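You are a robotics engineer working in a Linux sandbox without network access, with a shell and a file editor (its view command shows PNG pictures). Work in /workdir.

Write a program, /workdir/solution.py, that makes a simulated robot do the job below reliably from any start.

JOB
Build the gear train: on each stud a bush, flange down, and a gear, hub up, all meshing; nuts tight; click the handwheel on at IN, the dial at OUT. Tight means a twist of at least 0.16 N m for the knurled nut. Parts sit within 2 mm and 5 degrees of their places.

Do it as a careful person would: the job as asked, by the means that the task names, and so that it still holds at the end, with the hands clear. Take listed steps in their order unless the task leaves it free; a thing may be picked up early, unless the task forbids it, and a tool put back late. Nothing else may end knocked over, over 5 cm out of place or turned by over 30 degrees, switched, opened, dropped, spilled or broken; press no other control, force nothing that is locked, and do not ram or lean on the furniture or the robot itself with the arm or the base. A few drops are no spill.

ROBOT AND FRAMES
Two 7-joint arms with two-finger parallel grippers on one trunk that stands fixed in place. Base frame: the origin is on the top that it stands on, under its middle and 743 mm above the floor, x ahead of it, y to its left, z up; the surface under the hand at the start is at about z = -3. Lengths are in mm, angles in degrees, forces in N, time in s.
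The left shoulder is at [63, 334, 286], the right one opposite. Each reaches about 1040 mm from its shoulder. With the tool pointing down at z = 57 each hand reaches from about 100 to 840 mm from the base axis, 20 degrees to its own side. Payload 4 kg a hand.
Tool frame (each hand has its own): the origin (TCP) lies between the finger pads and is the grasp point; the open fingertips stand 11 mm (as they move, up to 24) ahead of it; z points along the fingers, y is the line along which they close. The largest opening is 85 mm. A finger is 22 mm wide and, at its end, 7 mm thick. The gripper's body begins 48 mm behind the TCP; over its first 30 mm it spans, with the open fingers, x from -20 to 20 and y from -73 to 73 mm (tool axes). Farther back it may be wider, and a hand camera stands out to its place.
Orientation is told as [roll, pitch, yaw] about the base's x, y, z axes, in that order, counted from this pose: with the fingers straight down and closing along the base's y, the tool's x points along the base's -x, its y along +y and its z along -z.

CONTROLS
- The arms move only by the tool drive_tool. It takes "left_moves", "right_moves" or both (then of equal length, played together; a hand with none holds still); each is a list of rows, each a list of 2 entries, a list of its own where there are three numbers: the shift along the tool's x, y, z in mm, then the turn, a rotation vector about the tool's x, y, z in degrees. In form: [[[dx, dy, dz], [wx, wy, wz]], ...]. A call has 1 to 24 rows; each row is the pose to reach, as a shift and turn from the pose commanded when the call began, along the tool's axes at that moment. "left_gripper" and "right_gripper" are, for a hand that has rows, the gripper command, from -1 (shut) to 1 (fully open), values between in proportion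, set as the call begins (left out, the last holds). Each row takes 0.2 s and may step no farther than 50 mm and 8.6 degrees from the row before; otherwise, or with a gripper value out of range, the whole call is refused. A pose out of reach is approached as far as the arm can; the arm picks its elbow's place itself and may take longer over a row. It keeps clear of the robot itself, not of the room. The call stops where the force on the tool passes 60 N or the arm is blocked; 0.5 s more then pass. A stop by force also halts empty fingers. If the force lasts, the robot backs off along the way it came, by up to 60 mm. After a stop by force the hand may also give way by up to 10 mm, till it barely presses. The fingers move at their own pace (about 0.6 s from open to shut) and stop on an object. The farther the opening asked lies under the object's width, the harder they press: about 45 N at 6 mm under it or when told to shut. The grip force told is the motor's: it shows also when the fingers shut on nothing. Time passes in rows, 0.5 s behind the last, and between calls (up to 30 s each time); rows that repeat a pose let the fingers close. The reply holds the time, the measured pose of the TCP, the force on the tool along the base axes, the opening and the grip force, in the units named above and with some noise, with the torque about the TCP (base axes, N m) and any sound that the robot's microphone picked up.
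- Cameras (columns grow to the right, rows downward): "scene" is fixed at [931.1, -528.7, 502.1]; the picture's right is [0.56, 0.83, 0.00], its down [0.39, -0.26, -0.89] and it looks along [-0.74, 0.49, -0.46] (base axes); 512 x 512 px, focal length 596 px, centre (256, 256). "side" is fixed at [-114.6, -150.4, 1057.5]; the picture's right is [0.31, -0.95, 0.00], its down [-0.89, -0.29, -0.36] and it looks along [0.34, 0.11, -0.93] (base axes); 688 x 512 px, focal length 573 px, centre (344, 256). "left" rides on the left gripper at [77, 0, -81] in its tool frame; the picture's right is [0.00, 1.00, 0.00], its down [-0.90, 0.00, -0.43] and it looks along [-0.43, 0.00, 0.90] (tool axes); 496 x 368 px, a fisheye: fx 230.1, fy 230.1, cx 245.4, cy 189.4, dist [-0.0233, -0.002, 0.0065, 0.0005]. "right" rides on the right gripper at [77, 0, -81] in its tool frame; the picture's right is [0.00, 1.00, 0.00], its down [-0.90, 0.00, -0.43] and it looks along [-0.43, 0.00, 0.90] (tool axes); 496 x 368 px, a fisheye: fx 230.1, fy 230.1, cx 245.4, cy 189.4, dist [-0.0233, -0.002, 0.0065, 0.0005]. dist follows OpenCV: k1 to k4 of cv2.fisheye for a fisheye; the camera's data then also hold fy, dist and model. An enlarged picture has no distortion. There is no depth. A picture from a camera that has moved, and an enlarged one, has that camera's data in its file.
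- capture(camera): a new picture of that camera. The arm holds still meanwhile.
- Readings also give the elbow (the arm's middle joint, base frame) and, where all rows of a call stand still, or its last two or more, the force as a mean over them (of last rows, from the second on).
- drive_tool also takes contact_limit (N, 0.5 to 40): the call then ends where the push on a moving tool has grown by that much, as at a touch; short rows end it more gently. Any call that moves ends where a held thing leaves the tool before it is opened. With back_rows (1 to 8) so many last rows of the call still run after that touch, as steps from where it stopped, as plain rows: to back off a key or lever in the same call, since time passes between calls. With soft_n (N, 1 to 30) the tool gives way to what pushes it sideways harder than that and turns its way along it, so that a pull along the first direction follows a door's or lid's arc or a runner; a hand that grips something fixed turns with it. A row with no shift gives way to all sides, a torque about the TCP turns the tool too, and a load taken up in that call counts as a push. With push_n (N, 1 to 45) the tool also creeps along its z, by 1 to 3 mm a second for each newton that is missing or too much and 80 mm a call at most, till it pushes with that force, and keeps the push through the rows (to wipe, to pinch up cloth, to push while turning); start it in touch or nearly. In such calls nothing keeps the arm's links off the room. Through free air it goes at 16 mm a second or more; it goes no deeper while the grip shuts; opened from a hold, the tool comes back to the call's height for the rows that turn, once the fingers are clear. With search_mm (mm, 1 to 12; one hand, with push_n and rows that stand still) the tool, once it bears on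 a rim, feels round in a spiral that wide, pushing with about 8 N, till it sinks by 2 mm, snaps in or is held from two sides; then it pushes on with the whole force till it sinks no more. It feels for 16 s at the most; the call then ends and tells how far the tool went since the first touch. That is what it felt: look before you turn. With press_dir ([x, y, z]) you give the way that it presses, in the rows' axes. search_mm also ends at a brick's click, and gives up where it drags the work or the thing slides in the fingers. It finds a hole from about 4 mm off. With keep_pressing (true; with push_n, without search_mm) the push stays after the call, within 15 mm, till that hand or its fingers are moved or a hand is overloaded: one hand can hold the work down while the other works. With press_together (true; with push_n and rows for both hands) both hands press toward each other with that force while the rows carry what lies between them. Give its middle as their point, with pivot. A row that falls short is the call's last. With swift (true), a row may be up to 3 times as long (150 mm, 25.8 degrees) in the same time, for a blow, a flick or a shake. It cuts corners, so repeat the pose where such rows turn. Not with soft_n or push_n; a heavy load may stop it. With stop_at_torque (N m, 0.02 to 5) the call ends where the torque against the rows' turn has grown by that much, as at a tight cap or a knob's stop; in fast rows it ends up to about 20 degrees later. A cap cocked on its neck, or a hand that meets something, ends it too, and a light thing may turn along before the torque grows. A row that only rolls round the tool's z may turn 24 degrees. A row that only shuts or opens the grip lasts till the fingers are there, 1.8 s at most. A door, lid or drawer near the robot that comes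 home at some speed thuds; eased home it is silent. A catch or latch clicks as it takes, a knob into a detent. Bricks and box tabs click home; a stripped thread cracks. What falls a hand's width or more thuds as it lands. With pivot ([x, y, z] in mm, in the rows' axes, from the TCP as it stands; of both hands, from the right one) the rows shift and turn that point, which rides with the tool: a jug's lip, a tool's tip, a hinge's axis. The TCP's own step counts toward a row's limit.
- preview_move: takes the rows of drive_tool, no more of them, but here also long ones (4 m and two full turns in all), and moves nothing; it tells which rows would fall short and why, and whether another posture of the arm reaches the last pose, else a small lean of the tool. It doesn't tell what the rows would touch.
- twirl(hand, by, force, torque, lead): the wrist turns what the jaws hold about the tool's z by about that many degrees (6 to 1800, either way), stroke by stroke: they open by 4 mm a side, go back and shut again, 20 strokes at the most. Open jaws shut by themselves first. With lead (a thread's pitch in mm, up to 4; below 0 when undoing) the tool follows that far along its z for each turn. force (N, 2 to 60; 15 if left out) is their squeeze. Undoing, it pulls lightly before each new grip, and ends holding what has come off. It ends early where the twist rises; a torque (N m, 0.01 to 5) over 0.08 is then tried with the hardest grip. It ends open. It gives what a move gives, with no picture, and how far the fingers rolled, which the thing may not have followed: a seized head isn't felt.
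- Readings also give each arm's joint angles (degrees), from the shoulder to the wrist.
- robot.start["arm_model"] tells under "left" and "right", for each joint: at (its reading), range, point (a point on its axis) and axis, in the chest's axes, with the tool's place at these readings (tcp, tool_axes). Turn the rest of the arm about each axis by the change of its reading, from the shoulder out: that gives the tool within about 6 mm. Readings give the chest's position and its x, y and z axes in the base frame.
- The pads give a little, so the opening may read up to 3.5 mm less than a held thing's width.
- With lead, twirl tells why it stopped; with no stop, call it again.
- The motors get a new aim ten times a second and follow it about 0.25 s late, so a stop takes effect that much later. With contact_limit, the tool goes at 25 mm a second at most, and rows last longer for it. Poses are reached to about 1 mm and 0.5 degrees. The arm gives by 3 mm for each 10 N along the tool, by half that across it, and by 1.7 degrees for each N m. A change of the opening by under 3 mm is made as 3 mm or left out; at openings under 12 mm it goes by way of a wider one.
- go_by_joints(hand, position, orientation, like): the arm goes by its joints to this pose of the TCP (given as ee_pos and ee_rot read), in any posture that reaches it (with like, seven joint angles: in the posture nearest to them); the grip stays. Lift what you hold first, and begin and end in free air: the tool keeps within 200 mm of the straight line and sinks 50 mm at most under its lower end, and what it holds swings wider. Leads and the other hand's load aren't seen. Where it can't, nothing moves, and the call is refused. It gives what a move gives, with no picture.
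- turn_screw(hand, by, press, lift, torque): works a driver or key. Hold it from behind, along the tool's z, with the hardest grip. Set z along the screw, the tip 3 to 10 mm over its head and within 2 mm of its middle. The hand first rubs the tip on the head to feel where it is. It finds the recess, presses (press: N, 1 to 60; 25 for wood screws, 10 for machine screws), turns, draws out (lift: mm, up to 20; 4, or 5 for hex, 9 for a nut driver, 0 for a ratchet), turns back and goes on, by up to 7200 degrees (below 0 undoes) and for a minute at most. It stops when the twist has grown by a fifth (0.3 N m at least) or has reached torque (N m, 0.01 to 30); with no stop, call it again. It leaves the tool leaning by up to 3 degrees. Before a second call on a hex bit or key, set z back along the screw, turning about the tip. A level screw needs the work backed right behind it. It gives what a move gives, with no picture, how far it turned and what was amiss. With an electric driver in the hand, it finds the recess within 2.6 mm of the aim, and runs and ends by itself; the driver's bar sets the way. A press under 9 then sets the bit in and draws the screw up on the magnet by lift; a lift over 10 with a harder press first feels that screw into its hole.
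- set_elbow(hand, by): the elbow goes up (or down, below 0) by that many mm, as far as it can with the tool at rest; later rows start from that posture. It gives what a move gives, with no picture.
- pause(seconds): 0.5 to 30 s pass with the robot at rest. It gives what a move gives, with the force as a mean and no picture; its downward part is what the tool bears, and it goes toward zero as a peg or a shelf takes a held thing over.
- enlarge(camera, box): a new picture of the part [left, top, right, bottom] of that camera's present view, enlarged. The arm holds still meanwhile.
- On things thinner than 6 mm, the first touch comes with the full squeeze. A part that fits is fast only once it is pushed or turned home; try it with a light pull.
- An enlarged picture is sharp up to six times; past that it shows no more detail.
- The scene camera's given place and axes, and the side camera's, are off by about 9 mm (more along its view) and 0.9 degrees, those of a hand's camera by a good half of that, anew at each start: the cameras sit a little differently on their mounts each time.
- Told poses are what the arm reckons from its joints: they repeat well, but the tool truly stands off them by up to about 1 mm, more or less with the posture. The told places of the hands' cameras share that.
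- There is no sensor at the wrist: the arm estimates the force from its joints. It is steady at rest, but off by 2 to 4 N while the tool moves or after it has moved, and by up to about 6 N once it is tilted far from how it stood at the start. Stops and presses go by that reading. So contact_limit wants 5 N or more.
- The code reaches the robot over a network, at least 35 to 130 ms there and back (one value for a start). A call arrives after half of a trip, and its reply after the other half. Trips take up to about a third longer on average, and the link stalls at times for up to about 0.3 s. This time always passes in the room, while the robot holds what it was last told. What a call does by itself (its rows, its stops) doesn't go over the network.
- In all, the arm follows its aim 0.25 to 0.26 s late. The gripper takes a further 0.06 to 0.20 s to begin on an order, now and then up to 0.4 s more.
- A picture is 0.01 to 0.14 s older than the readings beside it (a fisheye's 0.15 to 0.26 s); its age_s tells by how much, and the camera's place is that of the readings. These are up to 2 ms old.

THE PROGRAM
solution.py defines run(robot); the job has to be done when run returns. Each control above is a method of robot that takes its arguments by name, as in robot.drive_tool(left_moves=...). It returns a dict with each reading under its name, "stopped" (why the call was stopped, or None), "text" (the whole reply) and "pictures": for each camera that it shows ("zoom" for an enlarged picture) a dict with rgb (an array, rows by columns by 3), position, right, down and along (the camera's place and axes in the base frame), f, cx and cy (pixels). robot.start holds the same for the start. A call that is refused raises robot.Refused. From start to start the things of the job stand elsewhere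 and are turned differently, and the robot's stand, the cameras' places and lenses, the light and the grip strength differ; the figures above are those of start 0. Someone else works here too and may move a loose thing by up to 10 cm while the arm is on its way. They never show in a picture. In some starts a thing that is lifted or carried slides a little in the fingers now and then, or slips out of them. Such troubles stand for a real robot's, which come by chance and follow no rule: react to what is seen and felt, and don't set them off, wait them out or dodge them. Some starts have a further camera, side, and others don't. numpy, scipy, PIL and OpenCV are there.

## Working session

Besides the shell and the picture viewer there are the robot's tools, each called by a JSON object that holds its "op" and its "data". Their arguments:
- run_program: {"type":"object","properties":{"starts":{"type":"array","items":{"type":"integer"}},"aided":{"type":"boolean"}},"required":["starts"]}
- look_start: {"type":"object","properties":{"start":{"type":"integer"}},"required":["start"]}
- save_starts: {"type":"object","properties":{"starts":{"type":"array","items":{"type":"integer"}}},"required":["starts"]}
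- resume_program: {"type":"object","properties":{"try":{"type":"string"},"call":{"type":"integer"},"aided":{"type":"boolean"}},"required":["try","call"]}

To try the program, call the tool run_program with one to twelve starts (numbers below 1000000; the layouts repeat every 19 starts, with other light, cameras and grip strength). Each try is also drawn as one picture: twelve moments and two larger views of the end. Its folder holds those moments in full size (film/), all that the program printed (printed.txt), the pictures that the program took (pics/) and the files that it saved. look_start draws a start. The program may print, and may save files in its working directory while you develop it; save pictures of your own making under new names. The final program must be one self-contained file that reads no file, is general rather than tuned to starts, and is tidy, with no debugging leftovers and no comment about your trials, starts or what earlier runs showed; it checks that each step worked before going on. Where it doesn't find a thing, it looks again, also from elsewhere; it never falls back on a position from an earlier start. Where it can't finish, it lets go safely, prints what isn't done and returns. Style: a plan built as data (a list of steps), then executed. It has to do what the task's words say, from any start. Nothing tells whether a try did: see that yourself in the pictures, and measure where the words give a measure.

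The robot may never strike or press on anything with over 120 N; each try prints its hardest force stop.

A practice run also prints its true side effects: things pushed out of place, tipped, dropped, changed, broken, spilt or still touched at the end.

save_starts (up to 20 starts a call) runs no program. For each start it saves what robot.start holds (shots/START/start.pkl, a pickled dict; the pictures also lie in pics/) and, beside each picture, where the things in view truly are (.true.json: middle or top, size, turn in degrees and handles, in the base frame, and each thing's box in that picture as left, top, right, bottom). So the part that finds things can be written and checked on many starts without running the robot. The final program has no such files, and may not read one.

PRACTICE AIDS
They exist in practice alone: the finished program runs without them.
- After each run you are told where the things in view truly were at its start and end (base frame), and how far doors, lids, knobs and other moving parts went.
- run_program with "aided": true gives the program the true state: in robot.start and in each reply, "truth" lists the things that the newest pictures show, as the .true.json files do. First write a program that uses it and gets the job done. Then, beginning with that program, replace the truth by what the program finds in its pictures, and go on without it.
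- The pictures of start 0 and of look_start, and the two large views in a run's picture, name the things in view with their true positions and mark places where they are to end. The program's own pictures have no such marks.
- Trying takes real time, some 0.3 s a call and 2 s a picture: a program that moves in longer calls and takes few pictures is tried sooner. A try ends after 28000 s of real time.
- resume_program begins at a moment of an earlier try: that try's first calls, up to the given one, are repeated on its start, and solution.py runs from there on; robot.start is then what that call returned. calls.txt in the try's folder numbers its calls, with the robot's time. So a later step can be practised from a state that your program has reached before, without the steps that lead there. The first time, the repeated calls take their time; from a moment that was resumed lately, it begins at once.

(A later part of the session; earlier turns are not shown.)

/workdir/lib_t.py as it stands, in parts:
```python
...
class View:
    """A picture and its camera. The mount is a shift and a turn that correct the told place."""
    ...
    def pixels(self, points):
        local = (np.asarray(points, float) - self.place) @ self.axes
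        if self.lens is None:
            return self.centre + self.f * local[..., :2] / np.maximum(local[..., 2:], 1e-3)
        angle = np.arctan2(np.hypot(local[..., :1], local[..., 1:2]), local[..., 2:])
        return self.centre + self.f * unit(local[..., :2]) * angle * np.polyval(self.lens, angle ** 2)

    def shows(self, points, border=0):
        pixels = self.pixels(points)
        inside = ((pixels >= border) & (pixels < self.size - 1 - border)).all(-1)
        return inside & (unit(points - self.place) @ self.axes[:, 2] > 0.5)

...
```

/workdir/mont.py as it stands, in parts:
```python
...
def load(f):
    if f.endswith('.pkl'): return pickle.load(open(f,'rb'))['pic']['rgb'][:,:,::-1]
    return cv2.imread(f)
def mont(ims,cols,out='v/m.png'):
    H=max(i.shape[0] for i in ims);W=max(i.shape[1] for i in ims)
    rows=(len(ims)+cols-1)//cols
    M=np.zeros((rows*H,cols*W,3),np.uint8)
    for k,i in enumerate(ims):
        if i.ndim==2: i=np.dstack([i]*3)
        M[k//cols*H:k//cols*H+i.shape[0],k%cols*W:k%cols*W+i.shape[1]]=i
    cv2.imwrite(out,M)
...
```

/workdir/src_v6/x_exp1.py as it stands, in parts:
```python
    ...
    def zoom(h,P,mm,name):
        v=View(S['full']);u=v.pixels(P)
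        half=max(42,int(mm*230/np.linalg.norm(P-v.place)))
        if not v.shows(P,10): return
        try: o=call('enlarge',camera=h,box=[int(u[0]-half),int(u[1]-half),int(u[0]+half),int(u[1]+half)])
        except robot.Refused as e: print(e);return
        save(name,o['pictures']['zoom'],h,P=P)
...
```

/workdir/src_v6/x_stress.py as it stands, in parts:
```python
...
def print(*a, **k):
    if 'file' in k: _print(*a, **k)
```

View /workdir/runs/038_start219/film.png

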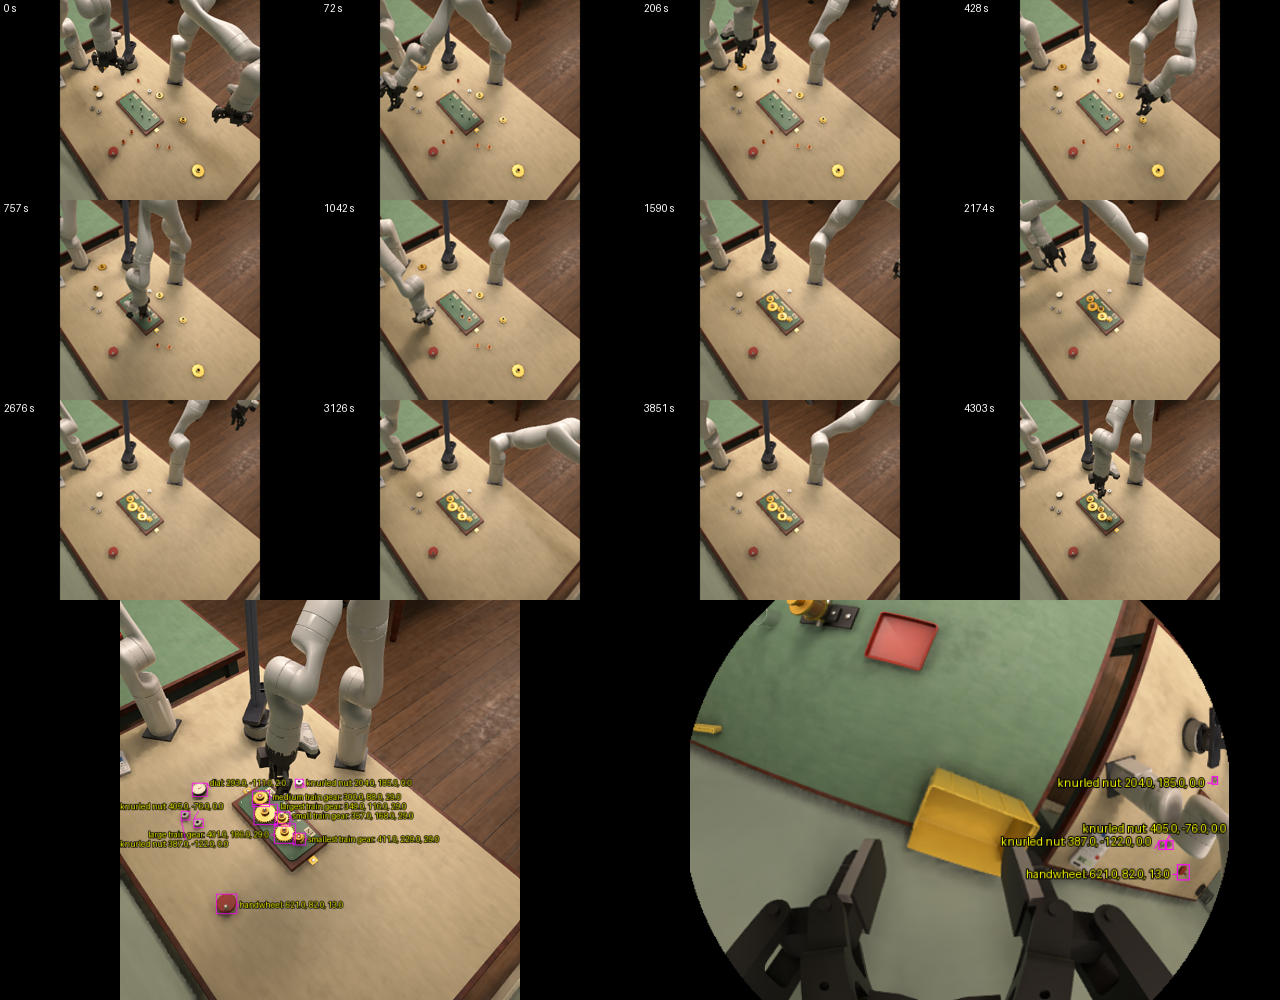

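```bash
cd /workdir && cat mont.py; cat src/f_fit.py; sed -n 1,200p src/d_view.py; python - <<'EOF'
import glob,json,numpy as np
for f in sorted(glob.glob('runs/038_start219/pics/*zoom.json')):
    d=json.load(open(f)); p=np.array(d['position'])
    if p[2]<215 and np.hypot(p[0]-356,p[1]-160)<190 and int(f.split('/')[-1][:3])<420: print(f.split('/')[-1][:3],p.round(),end='; ')
print(d)
EOF
```

```text
import sys,pickle,cv2,numpy as np
def load(f):
    if f.endswith('.pkl'): return pickle.load(open(f,'rb'))['pic']['rgb'][:,:,::-1]
    return cv2.imread(f)
def mont(ims,cols,out='v/m.png'):
    H=max(i.shape[0] for i in ims);W=max(i.shape[1] for i in ims)
    rows=(len(ims)+cols-1)//cols
    M=np.zeros((rows*H,cols*W,3),np.uint8)
    for k,i in enumerate(ims):
        if i.ndim==2: i=np.dstack([i]*3)
        M[k//cols*H:k//cols*H+i.shape[0],k%cols*W:k%cols*W+i.shape[1]]=i
    cv2.imwrite(out,M)
if __name__=='__main__':
    mont([load(f) for f in sys.argv[2:]],int(sys.argv[1]))
# ---------------------------------------------------------------- fitting round shapes

def outline(shape, foot, axis, eye, count=72):
    """Points on the shape's edges that show from the eye, from its foot, and their directions."""
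    sight = eye - foot
    across = unit(np.cross(axis, sight + [1e-3, 2e-3, 0]))
    angles = np.linspace(0, 2 * np.pi, count, endpoint=False)[:, None]
    spokes = np.cos(angles) * across + np.sin(angles) * np.cross(axis, across)
    points = [radius * spokes + height * axis for radius, height in shape.rings]
    directions = [np.cross(axis, spokes)] * len(points)
    slant = np.linalg.norm(np.cross(axis, unit(sight)))
    for (radius, low, high), side in itertools.product(shape.drums, (-1, 1)):
        heights = np.linspace(low, high, int((high - low) * slant * count / (6 * radius)) + 2)[1:-1]
        points.append(side * radius * across + heights[:, None] * axis)
        directions.append(np.tile(axis, (len(heights), 1)))
    points, directions = np.vstack(points), np.vstack(directions)
    rays = points[:, None] + unit(sight - points)[:, None] * np.geomspace(0.7, 45, 24)[:, None]
    height, radial = rays @ axis, np.linalg.norm(np.cross(rays, axis), axis=-1)
    shown = np.ones(len(points), bool)
    for radius, low, high in shape.drums:
        shown &= ~((radial < radius - 0.02) & (height > low) & (height < high)).any(1)
    return points[shown], directions[shown]


def in_picture(view, points, directions):
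    """Pixel places of edge points and the normals of the edges there."""
    pixels = view.pixels(points)
    along = unit(view.pixels(points + 0.1 * directions) - pixels)
    return pixels, along[:, ::-1] * [1, -1]


def magnification(view, place):
    """Pixels to the mm at a place, along the picture's less stretched direction."""
    across = unit(np.cross(place - view.place, view.axes[:, 2] + [1e-3, 0, 0]))
    return float(np.linalg.norm(view.pixels(place + across) - view.pixels(place)))


def slopes(view, blur):
    """Products of the colour gradients (xx, yy, xy); a step to twice the light gives about 0.5."""
    image = cv2.GaussianBlur(np.log(view.rgb + 25), (0, 0), blur)
    gx, gy = (cv2.Sobel(image, cv2.CV_32F, *order) * (2.5 * blur / 8) for order in ((1, 0), (0, 1)))
    return np.dstack([(gx * gx).mean(2), (gy * gy).mean(2), (gx * gy).mean(2)]).astype(np.float32)


def across_edge(products, normals):
    x, y = normals[..., 0], normals[..., 1]
    return products[..., 0] * x * x + products[..., 1] * y * y + 2 * products[..., 2] * x * y


def agreement(products, normals):
    """1 where a clear edge runs as expected, -1 where it runs across, 0 where there is none."""
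    total = products[..., 0] + products[..., 1]
    return (2 * across_edge(products, normals) - total) / (total + 0.07 ** 2)


def best_foot(view, shape, feet, axis=UP, blur=0.2):
    """The one among these feet at which the shape fits the picture best, and its score."""
    feet = feet.reshape(-1, 3)
    middle = feet.mean(0)
    products = slopes(view, max(1.0, blur * magnification(view, middle)))
    points, directions = outline(shape, middle, axis, view.place, 40)
    normals = in_picture(view, middle + points, directions)[1]
    scores = agreement(sample(products, view.pixels(feet[:, None] + points)), normals).mean(1)
    best = np.argmax(scores * view.shows(feet + points.mean(0)))
    return feet[best], float(scores[best])


def match(view, shape, foot, reach, axis=UP):
    """Fits the shape by a level shift within the reach."""
    step = max(0.3, 1 / magnification(view, foot), reach / 40)
    return best_foot(view, shape, level_grid(foot, reach, step), axis, 0.8 * step)


def match_along(view, shape, foot, axis, low, high):
    """Fits the shape by a shift along its axis, with a little play across the line of sight."""
    along, aside = combinations(np.arange(low, high, 0.25), np.arange(-1.6, 1.7, 0.2))
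    across = unit(np.cross(axis, view.place - foot))
    return best_foot(view, shape, foot + np.c_[along] * axis + np.c_[aside] * across, axis)


def refine(view, shape, foot, axis=UP, sink=0.01, tilt=0.01):
    """Pulls the outline onto the edges next to it; the foot's height and the axis may give by
    about sink and tilt. Returns foot, axis and the share of the outline that lies on edges."""
    scale = magnification(view, foot)
    products = slopes(view, max(1.0, 0.13 * scale))
    pivot = shape.rings[0][1] * axis
    spread = np.array([5, 5, sink, tilt, tilt, tilt])
    change = np.zeros(6)

    def moved(points, by):
        return foot + by[:3] + pivot + (points - pivot) @ turn(by[3:]).T

    points, directions = outline(shape, foot, axis, view.place)
    for reach in (0.8, 0.5, 0.35):
        pixels, normals = in_picture(view, moved(points, change), directions @ turn(change[3:]).T)
        offsets = np.linspace(-1, 1, 41) * max(reach * scale, 2)
        strips = sample(products, pixels[:, None] + offsets[:, None] * normals[:, None])
        strength = ndimage.gaussian_filter1d(across_edge(strips, normals[:, None]), 2, axis=1)
        best = strength.argmax(1)
        trust = agreement(strips[np.arange(len(best)), best], normals).clip(0) * (best % 40 > 0)
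        edges = pixels + offsets[best, None] * normals

        def misses(by):
            return np.sum((view.pixels(moved(points, by)) - edges) * normals, 1) / scale

        change = least_squares(lambda by: np.r_[trust * misses(by) / 0.12, np.tile(by / spread, 9) / 3],
                               change, loss="soft_l1", x_scale=np.minimum(spread, 1)).x
    share = np.mean((trust > 0.25) & (np.abs(misses(change)) < max(0.25, 1 / scale)))
    return moved(np.zeros(3), change), turn(change[3:]) @ axis, float(share)


# ---------------------------------------------------------------- fitting a part that lies anyhow

def coloured(rgb, shape):
    """Which of these colours a part of this shape can have."""
    tints = np.stack([tint(rgb, 0, 1), tint(rgb, 1, 2)], -1)
    low, high = np.transpose(shape.tints)
    return np.float32(((tints > low) & (tints < high)).all(-1))


def credible(views, shape, middle, axis, clearance, play):
    """1 if a part can lie like this among the things and has its colour there, else less."""
    spokes = heading(np.arange(0, 360, 30)) @ righting(axis)
    rims = np.vstack([radius * spokes + (end - shape.middle) * axis
                      for radius, *ends in shape.tiers for end in ends])
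    share = np.mean([coloured(view.colours(middle + 0.88 * rims), shape) for view in views])
    return (np.interp(clearance(middle + rims).min(), [-play - 5, -play, play + 2, 25], [0.4, 1, 1, 0.5])
            * max(share, 0.3) / 0.9)


def lies(views, shape, middles, axes, step, clearance):
    """For each axis: the shape's best score over all views, the middle that gives it, and the axis.
    The middles lie close together."""
    place = middles.mean((0, 1))
    size = int(1.3 * np.hypot(shape.radius, shape.middle) / step) + 2
    charts, colour = [], 0
    for view in views:
        centre, cell = view.pixels(place), step * magnification(view, place)
        spots = np.float32((view.pixels(middles) - centre) / cell)
        reach = int(np.abs(spots).max()) + size
        grid = level_grid(np.r_[centre, 0], reach * cell, cell)[..., :2]
        inside = np.float32(((grid > 0) & (grid < view.size)).all(-1))
        products = sample(slopes(view, max(0.7 * cell, 1)), grid)
        edges = [inside * np.float32(agreement(products, heading(angle))) for angle in (0, 45)]
        charts.append((view, centre, cell, edges, spots + reach))
        patches = ndimage.uniform_filter(inside * coloured(sample(view.rgb, grid), shape), size // 2)
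        colour += sample(patches, spots + reach) / len(views)
    allowed = (colour > 0.45) & (clearance(middles) > 4)
    for axis in axes if allowed.any() else []:
        foot, total, count = place - shape.middle * axis, 0, 0
        for view, centre, cell, edges, spots in charts:
            points, directions = outline(shape, foot, axis, view.place, 36)
            pixels, normals = in_picture(view, foot + points, directions)
            u, v = np.rint((pixels - centre) / cell).astype(int).clip(-size, size).T + size
            pattern = np.zeros((2 * size + 1, 2 * size + 1, 3), np.float32)
            np.add.at(pattern, (v, u), heading(2 * bearing(normals)))
            total += sample(sum(cv2.filter2D(edges[i], -1, pattern[..., i]) for i in range(2)), spots)
            count += len(points)
        best = peak(total * allowed)
        credit = credible(views, shape, middles[best], axis, clearance, 2 + 1.5 * step)
        yield credit * total[best] / count, middles[best], axis


def weakest_side(view, shape, foot, axis, blur):
    """The score of the outline's worst direction. Straight edges of other things fail in this."""
    points, directions = outline(shape, foot, axis, view.place, 60)
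    (pixels, normals), scale = in_picture(view, foot + points, directions), magnification(view, foot)
    play = level_grid([0, 0, 0], scale, scale / 4)[..., :2].reshape(-1, 1, 2)
    scores = agreement(sample(slopes(view, max(blur * scale, 1)), pixels + play), normals)
    weights = (normals @ heading(np.arange(0, 180, 15))[:, :2].T) ** 4
    return max((scores @ weights / weights.sum(0)).min(1).max(), 0)


def block(centre, reach, rise, step):
    """Points that fill an upright square block, layer by layer."""
    heights = np.arange(-round(rise / step), round(rise / step) + 1) * step
    return level_grid(centre, reach, step).reshape(-1, 3) + heights[:, None, None] * UP


def fan(axis, angle, count):
    """Directions spread evenly within an angle of an axis; the first is that axis."""
    cosines = np.linspace(1, np.cos(np.radians(angle)), count)[:, None]
    return (heading(137.5 * np.arange(count)) * np.sqrt(1 - cosines ** 2) + cosines * UP) @ righting(axis)


def fit_anyhow(views, shape, place, reach, clearance):
    """Fits a shape that may lie in any way within the reach of a place, among things that are
    clearance(points) away. Returns the score, its middle and its axis."""
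    shape, coarse, fine = shape.all_round(), max(shape.radius / 12, 1.3), 1.2 if shape.teeth else 0.6
    guesses, fits = [], [(0.0, place, UP)]
    for tile in level_grid(place, reach, 34 * coarse).reshape(-1, 3):
        middles = block(tile, 17 * coarse, 28, coarse)
        guesses += lies(views, shape, middles, fan(UP, 180, 300), coarse, clearance)
    while guesses and len(fits) < 7:
        score, middle, axis = max(guesses, key=itemgetter(0))
        guesses = [guess for guess in guesses if guess[2] @ axis < 0.8 or apart(guess[1], middle) > 10]
        for angle in (14, 6):
            nearby = lies(views, shape, block(middle, 4, 4, fine), fan(axis, angle, 20), fine, clearance)
            score, middle, axis = max(nearby, key=itemgetter(0), default=fits[0])
        foot = middle - shape.middle * axis
        weakest = np.mean([weakest_side(view, shape, foot, axis, fine / 2) for view in views])
        fits.append((np.sqrt(max(score, 0) * weakest), middle, axis))
    _D['fits'] = fits
    return max(fits, key=itemgetter(0))

# ---------------------------------------------------------------- pictures

class View:
    """A picture and its camera. The mount is a shift and a turn that correct the told place."""

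    def __init__(self, picture, mount=None):
        self.rgb = np.asarray(picture["rgb"], np.float32)
        self.size = np.array(self.rgb.shape[1::-1])
        self.f = np.array([picture["f"], picture.get("fy", picture["f"])])
        self.centre = np.array([picture["cx"], picture["cy"]])
        self.lens = np.r_[1, picture["dist"]][::-1] if picture.get("model") == "fisheye" else None
        told = np.column_stack([picture["right"], picture["down"], picture["along"]])
        self.told = np.array(picture["position"], float), Rotation.from_matrix(told).as_matrix()
        self.remount(np.zeros(6) if mount is None else mount)

    def remount(self, mount):
        self.place = self.told[0] + self.told[1] @ mount[:3]
        self.axes = self.told[1] @ turn(mount[3:6])
        return self

    def pixels(self, points):
        local = (np.asarray(points, float) - self.place) @ self.axes
        if self.lens is None:
            return self.centre + self.f * local[..., :2] / np.maximum(local[..., 2:], 1e-3)
        angle = np.arctan2(np.hypot(local[..., :1], local[..., 1:2]), local[..., 2:])
        return self.centre + self.f * unit(local[..., :2]) * angle * np.polyval(self.lens, angle ** 2)

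    def shows(self, points, border=0):
        pixels = self.pixels(points)
        inside = ((pixels >= border) & (pixels < self.size - 1 - border)).all(-1)
        return inside & (unit(points - self.place) @ self.axes[:, 2] > 0.5)

    def colours(self, points):
        return sample(self.rgb, self.pixels(points))


def sample(image, pixels):
    """The image's values at an array of pixel places."""
    flat = np.asarray(pixels, np.float32).reshape(-1, np.atleast_2d(pixels).shape[-2], 2)
    values = cv2.remap(image, flat, None, cv2.INTER_LINEAR, borderMode=cv2.BORDER_REPLICATE)
    return values.reshape(pixels.shape[:-1] + image.shape[2:])


def level_grid(centre, reach, step):
    """Points on a level square about the centre; x grows along a row, y along a column."""
    line = np.arange(-round(reach / step), round(reach / step) + 1) * step
    x, y = np.meshgrid(line, line)
    return np.asarray(centre, float) + np.dstack([x, y, np.zeros_like(x)])


def tint(rgb, a, b):
    """How much colour channel a outweighs channel b, from -1 to 1."""
    return (rgb[..., a] - rgb[..., b]) / (rgb[..., a] + rgb[..., b] + 10)


def peak(values):
    return np.unravel_index(np.argmax(values), values.shape)


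100 [455. 131. 173.]; 111 [508.  81. 173.]; 116 [390.  31. 208.]; 117 [390. 347. 207.]; 119 [414. 106. 208.]; 122 [216.  84. 207.]; 123 [528. 139. 208.]; 134 [426. 125. 207.]; 141 [385. 171. 207.]; 145 [258. 245. 173.]; 147 [498. 186. 174.]; 148 [302. 301. 173.]; 151 [200. 237. 172.]; 190 [244. 280. 173.]; 198 [276. 135. 205.]; 205 [392. 344. 208.]; 207 [436. 100. 208.]; 210 [528. 139. 208.]; 212 [216.  84. 207.]; 213 [482.  48. 208.]; 217 [374.  83. 207.]; 219 [263.  93. 207.]; 224 [508.  51. 206.]; 225 [234. 209. 205.]; 291 [460. 166. 167.]; 310 [459. 158. 184.]; 361 [493.  61. 174.]; 368 [269. 329. 174.]; {'position': [319.2, 10.1, 358.8], 'right': [0.9084, -0.4181, 0.0019], 'down': [-0.4172, -0.9058, 0.0736], 'along': [-0.0289, -0.0676, -0.9973], 'f': 297.6, 'cx': 638.0, 'cy': 638.0, 'age_s': 0.186}
```

```bash
cd /workdir && cat > zooms.py <<'EOF'
import glob,json,numpy as np,cv2,sys
from mont import mont
def pic(f):
    d=json.load(open(f[:-4]+'.json')); d['rgb']=cv2.imread(f)[:,:,::-1].copy(); return d
def sheet(run,nums,size=200,cols=8,out='v/m.png'):
    ims=[]
    for n in nums:
        for f in glob.glob(f'runs/{run}/pics/{n:03d}_*.png')[:1]:
            i=cv2.resize(cv2.imread(f),(size,size),interpolation=cv2.INTER_AREA); cv2.putText(i,str(n),(3,14),0,.5,(255,0,255),2); ims.append(i)
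    mont(ims,cols,out)
EOF
python - <<'EOF'
from zooms import *
studs=np.array([[411,229],[401,186],[357,168],[349,116],[300,88]])
L=[]
for f in sorted(glob.glob('runs/038_start219/pics/*zoom.json')):
    d=json.load(open(f)); p=np.array(d['position']); n=int(f.split('/')[-1].split('_')[0])
    r=np.linalg.norm(studs-p[:2],axis=1)
    if p[2]<260 and r.min()<110 and abs(d['along'][2]+.9)<.04: L.append(n); print(n,p.round(),end='; ')
print(open('runs/038_start219/pics/000_left.json').read())
sheet('038_start219',sorted(L)[:48])
EOF
```

```text
23 [420. 106. 221.]; 24 [420. 106. 221.]; 25 [420. 106. 221.]; 26 [420. 106. 221.]; 27 [420. 106. 221.]; 50 [349. 148. 222.]; 51 [349. 148. 222.]; 52 [349. 148. 222.]; 53 [349. 148. 222.]; 77 [406. 221. 222.]; 78 [406. 221. 222.]; 79 [406. 221. 222.]; 80 [406. 221. 222.]; 81 [406. 221. 222.]; 102 [410. 104. 218.]; 103 [410. 104. 218.]; 104 [410. 104. 218.]; 105 [410. 104. 218.]; 106 [410. 104. 218.]; 131 [454. 158. 218.]; 132 [454. 158. 218.]; 133 [454. 158. 218.]; 134 [454. 158. 218.]; 135 [454. 158. 218.]; 140 [238. 152. 218.]; 141 [238. 152. 218.]; 142 [238. 152. 219.]; 143 [238. 152. 219.]; 144 [238. 152. 219.]; 148 [283. 207. 219.]; 149 [283. 207. 219.]; 150 [283. 207. 219.]; 151 [283. 207. 218.]; 152 [283. 206. 218.]; 291 [460. 166. 167.]; 310 [459. 158. 184.]; 420 [444. 284. 185.]; 425 [440. 286. 129.]; 432 [392. 302. 167.]; 441 [392. 302. 169.]; 478 [466. 175. 185.]; 483 [466. 174. 130.]; 491 [478. 190. 168.]; 499 [479. 190. 170.]; 517 [468. 147. 181.]; 526 [469. 147. 170.]; 534 [210.  98. 161.]; 539 [214.  99. 105.]; 548 [426. 139. 180.]; 561 [418. 139. 169.]; 567 [407. 219. 204.]; 631 [406. 201. 185.]; 637 [404. 205. 130.]; 644 [430. 160. 180.]; 676 [318. 235. 180.]; 684 [318. 234. 169.]; 710 [349.  39. 180.]; 718 [348.  39.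 170.]; 736 [280.  13. 168.]; 745 [279.  13. 170.]; 767 [466. 175. 169.]; 790 [465. 175. 173.]; 817 [346. 131. 182.]; 838 [347. 132. 174.]; 857 [289. 128. 182.]; 891 [286. 131. 173.]; 911 [294.  61. 183.]; 938 [291.  64. 174.]; 964 [339. 150. 169.]; 993 [334. 154. 175.]; {"position": [409.0, 586.9, 351.7], "right": [0.0009, 1.0, 0.0007], "down": [0.9031, -0.0011, 0.4294], "along": [0.4294, 0.0003, -0.9031], "f": 230.1, "cx": 245.4, "cy": 189.4, "fy": 230.1, "dist": [-0.0233, -0.002, 0.0065, 0.0005], "model": "fisheye", "age_s": 0.215}
```

View /workdir/v/m.png

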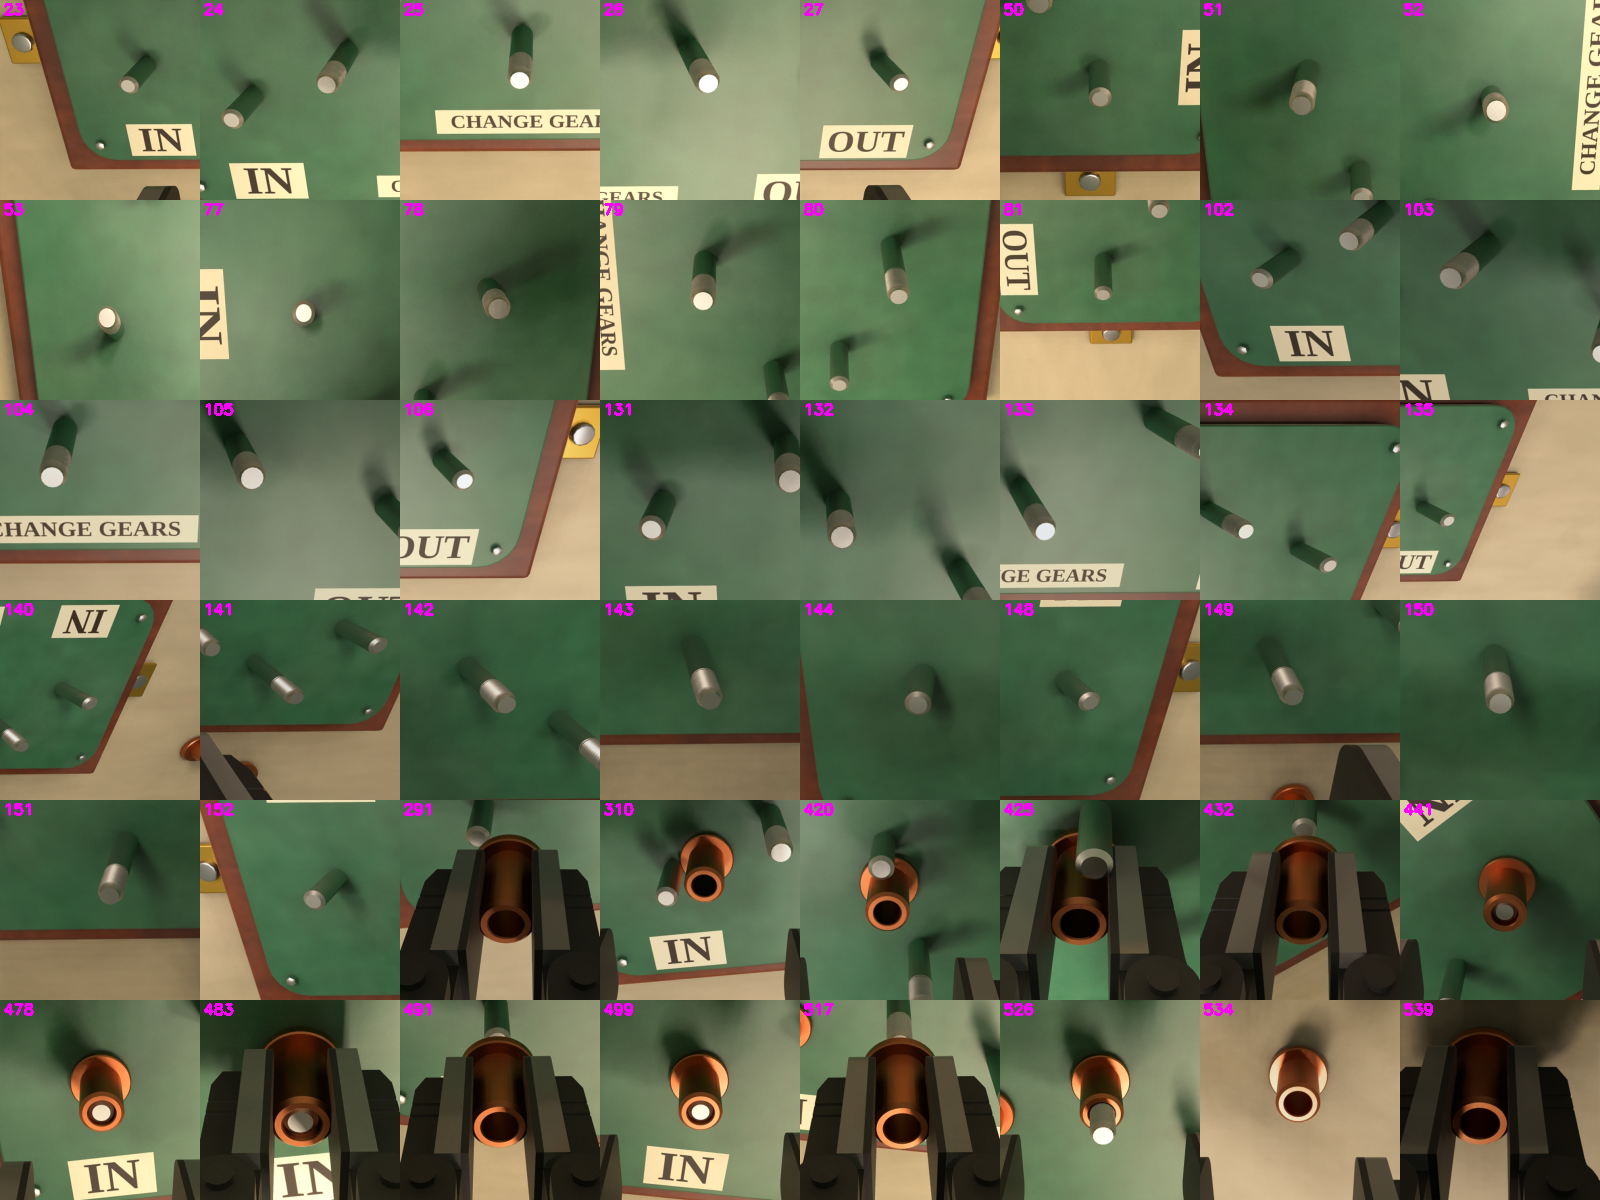

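```bash
cd /workdir && cat src/x_cut.py src/x_cap.py; python - <<'EOF'
from zooms import *
L=[int(f.split('/')[-1].split('_')[0]) for f in glob.glob('runs/038_start219/pics/*zoom.json')]
L=sorted(n for n in L if 82<=n<=190); print(L)
sheet('038_start219',L[:45],160,9)
EOF
echo "PLAN = PLAN[:6]" > src/x_cut.py; ./build.sh x_cut.py
```

```text
PLAN = PLAN[:5]
CAP = 7000
[92, 93, 94, 95, 96, 98, 102, 103, 104, 105, 106, 111, 112, 113, 114, 116, 123, 124, 126, 127, 128, 131, 132, 133, 134, 135, 140, 141, 142, 143, 144, 148, 149, 150, 151, 152, 158, 159, 160, 161, 162, 163, 164, 165, 166, 167, 168, 169, 170, 171, 172, 173, 178, 179, 180, 181, 182, 183, 184, 185, 186, 187, 188, 189, 190]
```

{"op": "run_program", "data": {"starts": [219], "aided": true}}

```text
start 219: the program ran to its end; ended at 235 s after 199 calls; force stops 0; side effects: none; picture: runs/039_start219/film.png
truly, at the start (base frame, mm): gear bush middle [541.0, 364.0, 4.0], turned 74.0 degrees; smallest train gear middle [244.0, -157.0, 2.0], turned -9.0 degrees; gear bush middle [558.0, 118.0, 4.0], turned 56.0 degrees; large train gear middle [62.0, -179.0, 2.0], turned -88.0 degrees; gear bush middle [544.0, 302.0, 4.0], turned -119.0 degrees; small train gear middle [367.0, 417.0, 2.0], turned 176.0 degrees; gear bush middle [135.0, 95.0, 4.0], turned 48.0 degrees; largest train gear middle [634.0, 523.0, 2.0], turned 4.0 degrees; gear bush middle [495.0, 146.0, 4.0], turned 23.0 degrees; medium train gear middle [222.0, 252.0, 2.0], turned -32.0 degrees; knurled nut middle [405.0, -76.0, 0.0], turned -168.0 degrees; knurled nut middle [387.0, -122.0, 0.0], turned -10.0 degrees; knurled nut middle [204.0, 185.0, 0.0], turned 115.0 degrees; handwheel middle [621.0, 82.0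, 13.0], turned 29.0 degrees; dial middle [293.0, -111.0, 2.0], turned 41.0 degrees
truly, at the end (base frame, mm): gear bush middle [541.0, 364.0, 4.0], turned 74.0 degrees; smallest train gear middle [244.0, -157.0, 2.0], turned -9.0 degrees; gear bush middle [558.0, 118.0, 4.0], turned 56.0 degrees; large train gear middle [62.0, -179.0, 2.0], turned -88.0 degrees; gear bush middle [544.0, 302.0, 4.0], turned -119.0 degrees; small train gear middle [367.0, 417.0, 2.0], turned 176.0 degrees; gear bush middle [135.0, 95.0, 4.0], turned 48.0 degrees; largest train gear middle [634.0, 523.0, 2.0], turned 4.0 degrees; gear bush middle [411.0, 229.0, 28.0], turned 34.0 degrees; medium train gear middle [222.0, 252.0, 2.0], turned -32.0 degrees; knurled nut middle [405.0, -76.0, 0.0], turned -168.0 degrees; knurled nut middle [387.0, -122.0, 0.0], turned -10.0 degrees; knurled nut middle [204.0, 185.0, 0.0], turned 115.0 degrees; handwheel middle [621.0, 82.0, 13.0], turned 29.0 degrees; dial middle [293.0, -111.0, 2.0], turned 41.0 degrees
The gear train is built.
```

```bash
cd /workdir && cp final_v2.py solution.py; grep -v -E "recognise|TILTED" runs/039_start219/log.txt | cut -c1-330 | head -50
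```

```text
[0 0s] ===== find the board
[4 0s] ===== measure the studs with the left hand
[69 89s] calibrated [0.96 6.92 6.94] left [-1.86 -0.43 -9.   -0.64 -0.1   0.5 ] [411.03 229.36  15.68 400.97 186.11  15.68 355.97 167.99  15.68 348.61 116.07  15.68 299.53  87.97  15.68] [44.41 48.5  52.44 56.55] 29 29 0.15 0.58
[69 89s] ===== measure the studs with the right hand
[130 174s] calibrated [1.   6.78 6.82] right [-0.35  2.59 15.08 -0.43  0.86 -0.14] [407.52 225.09  15.71 397.39 181.8   15.71 352.46 163.91  15.71 344.85 112.04  15.71 295.87  84.32  15.71] [44.45 48.35 52.43 56.28] 17 17 0.12 0.44
[130 174s] ===== choose a gear for each stud
[130 174s] ===== look for the parts
[173 194s] ===== bush on stud 1
[175 206s] take bush right [490.48 143.25  -8.29] lean 0.0 36.95
[183 216s] grip score 0.69
[183 216s] gripped 13.5 [ 0.16 -5.43 31.72] true [('gear bush', ([ 0.09,  0.11, 31.4 ]), 0, 20.0)]
[190 222s] held 13.5 slid [ 0.02 -0.2   0.75] 0.7 true [('gear bush', ([-0.08, -0.13, 31.3 ]), 0, 35.0)]
[192 228s] lower -2 [-2.57 -0.68  0.65] [-2.79 -3.11 -4.38]
[198 233s] on stud bush [0.   0.   3.25] 0.81 [('gear bush', [411.0, 229.0, 28.0], 0)]
[199 235s] ===== empty the hands
[199 235s] real time 215.46
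```

View /workdir/v/m.png

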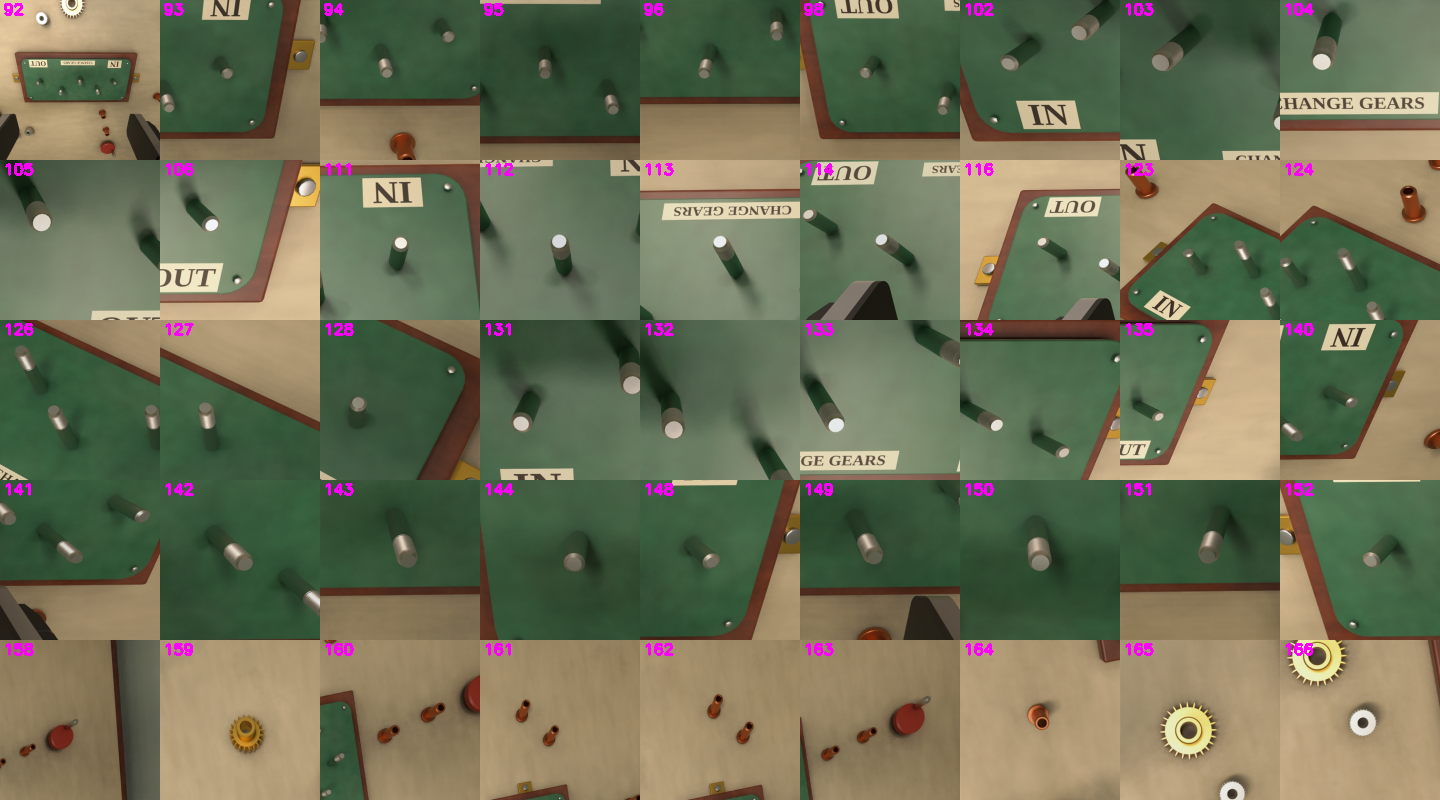

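```bash
cd /workdir && python - <<'EOF'
from zooms import *
from lib_t import View
P=np.array([91,-281,5.]); L=[]
for f in glob.glob('runs/038_start220/pics/*.png'):
    n=int(f.split('/')[-1].split('_')[0]); d=json.load(open(f[:-4]+'.json'))
    L.append((n,f,d))
L.sort(key=lambda t:t[0])
ims=[]
for n,f,d in L:
    if n<1100: continue
    v=View(pic(f))
    if v.shows(P,10) and np.linalg.norm(v.place-P)<520:
        u,w=v.pixels(P); s=abs(v.pixels(P+[45,0,0])-v.pixels(P)).max(); s=int(max(s,abs(v.pixels(P+[0,45,0])-v.pixels(P)).max()))
        c=cv2.getRectSubPix(np.uint8(v.rgb[:,:,::-1]),(2*s,2*s),(u,w)); c=cv2.resize(c,(150,150)); cv2.putText(c,f.split('/')[-1][:-4],(2,12),0,.45,(255,0,255),1); ims.append(c)
print(len(ims),L[-1][0]); mont(ims[:60],10)
EOF
```

```text
59 2470
```

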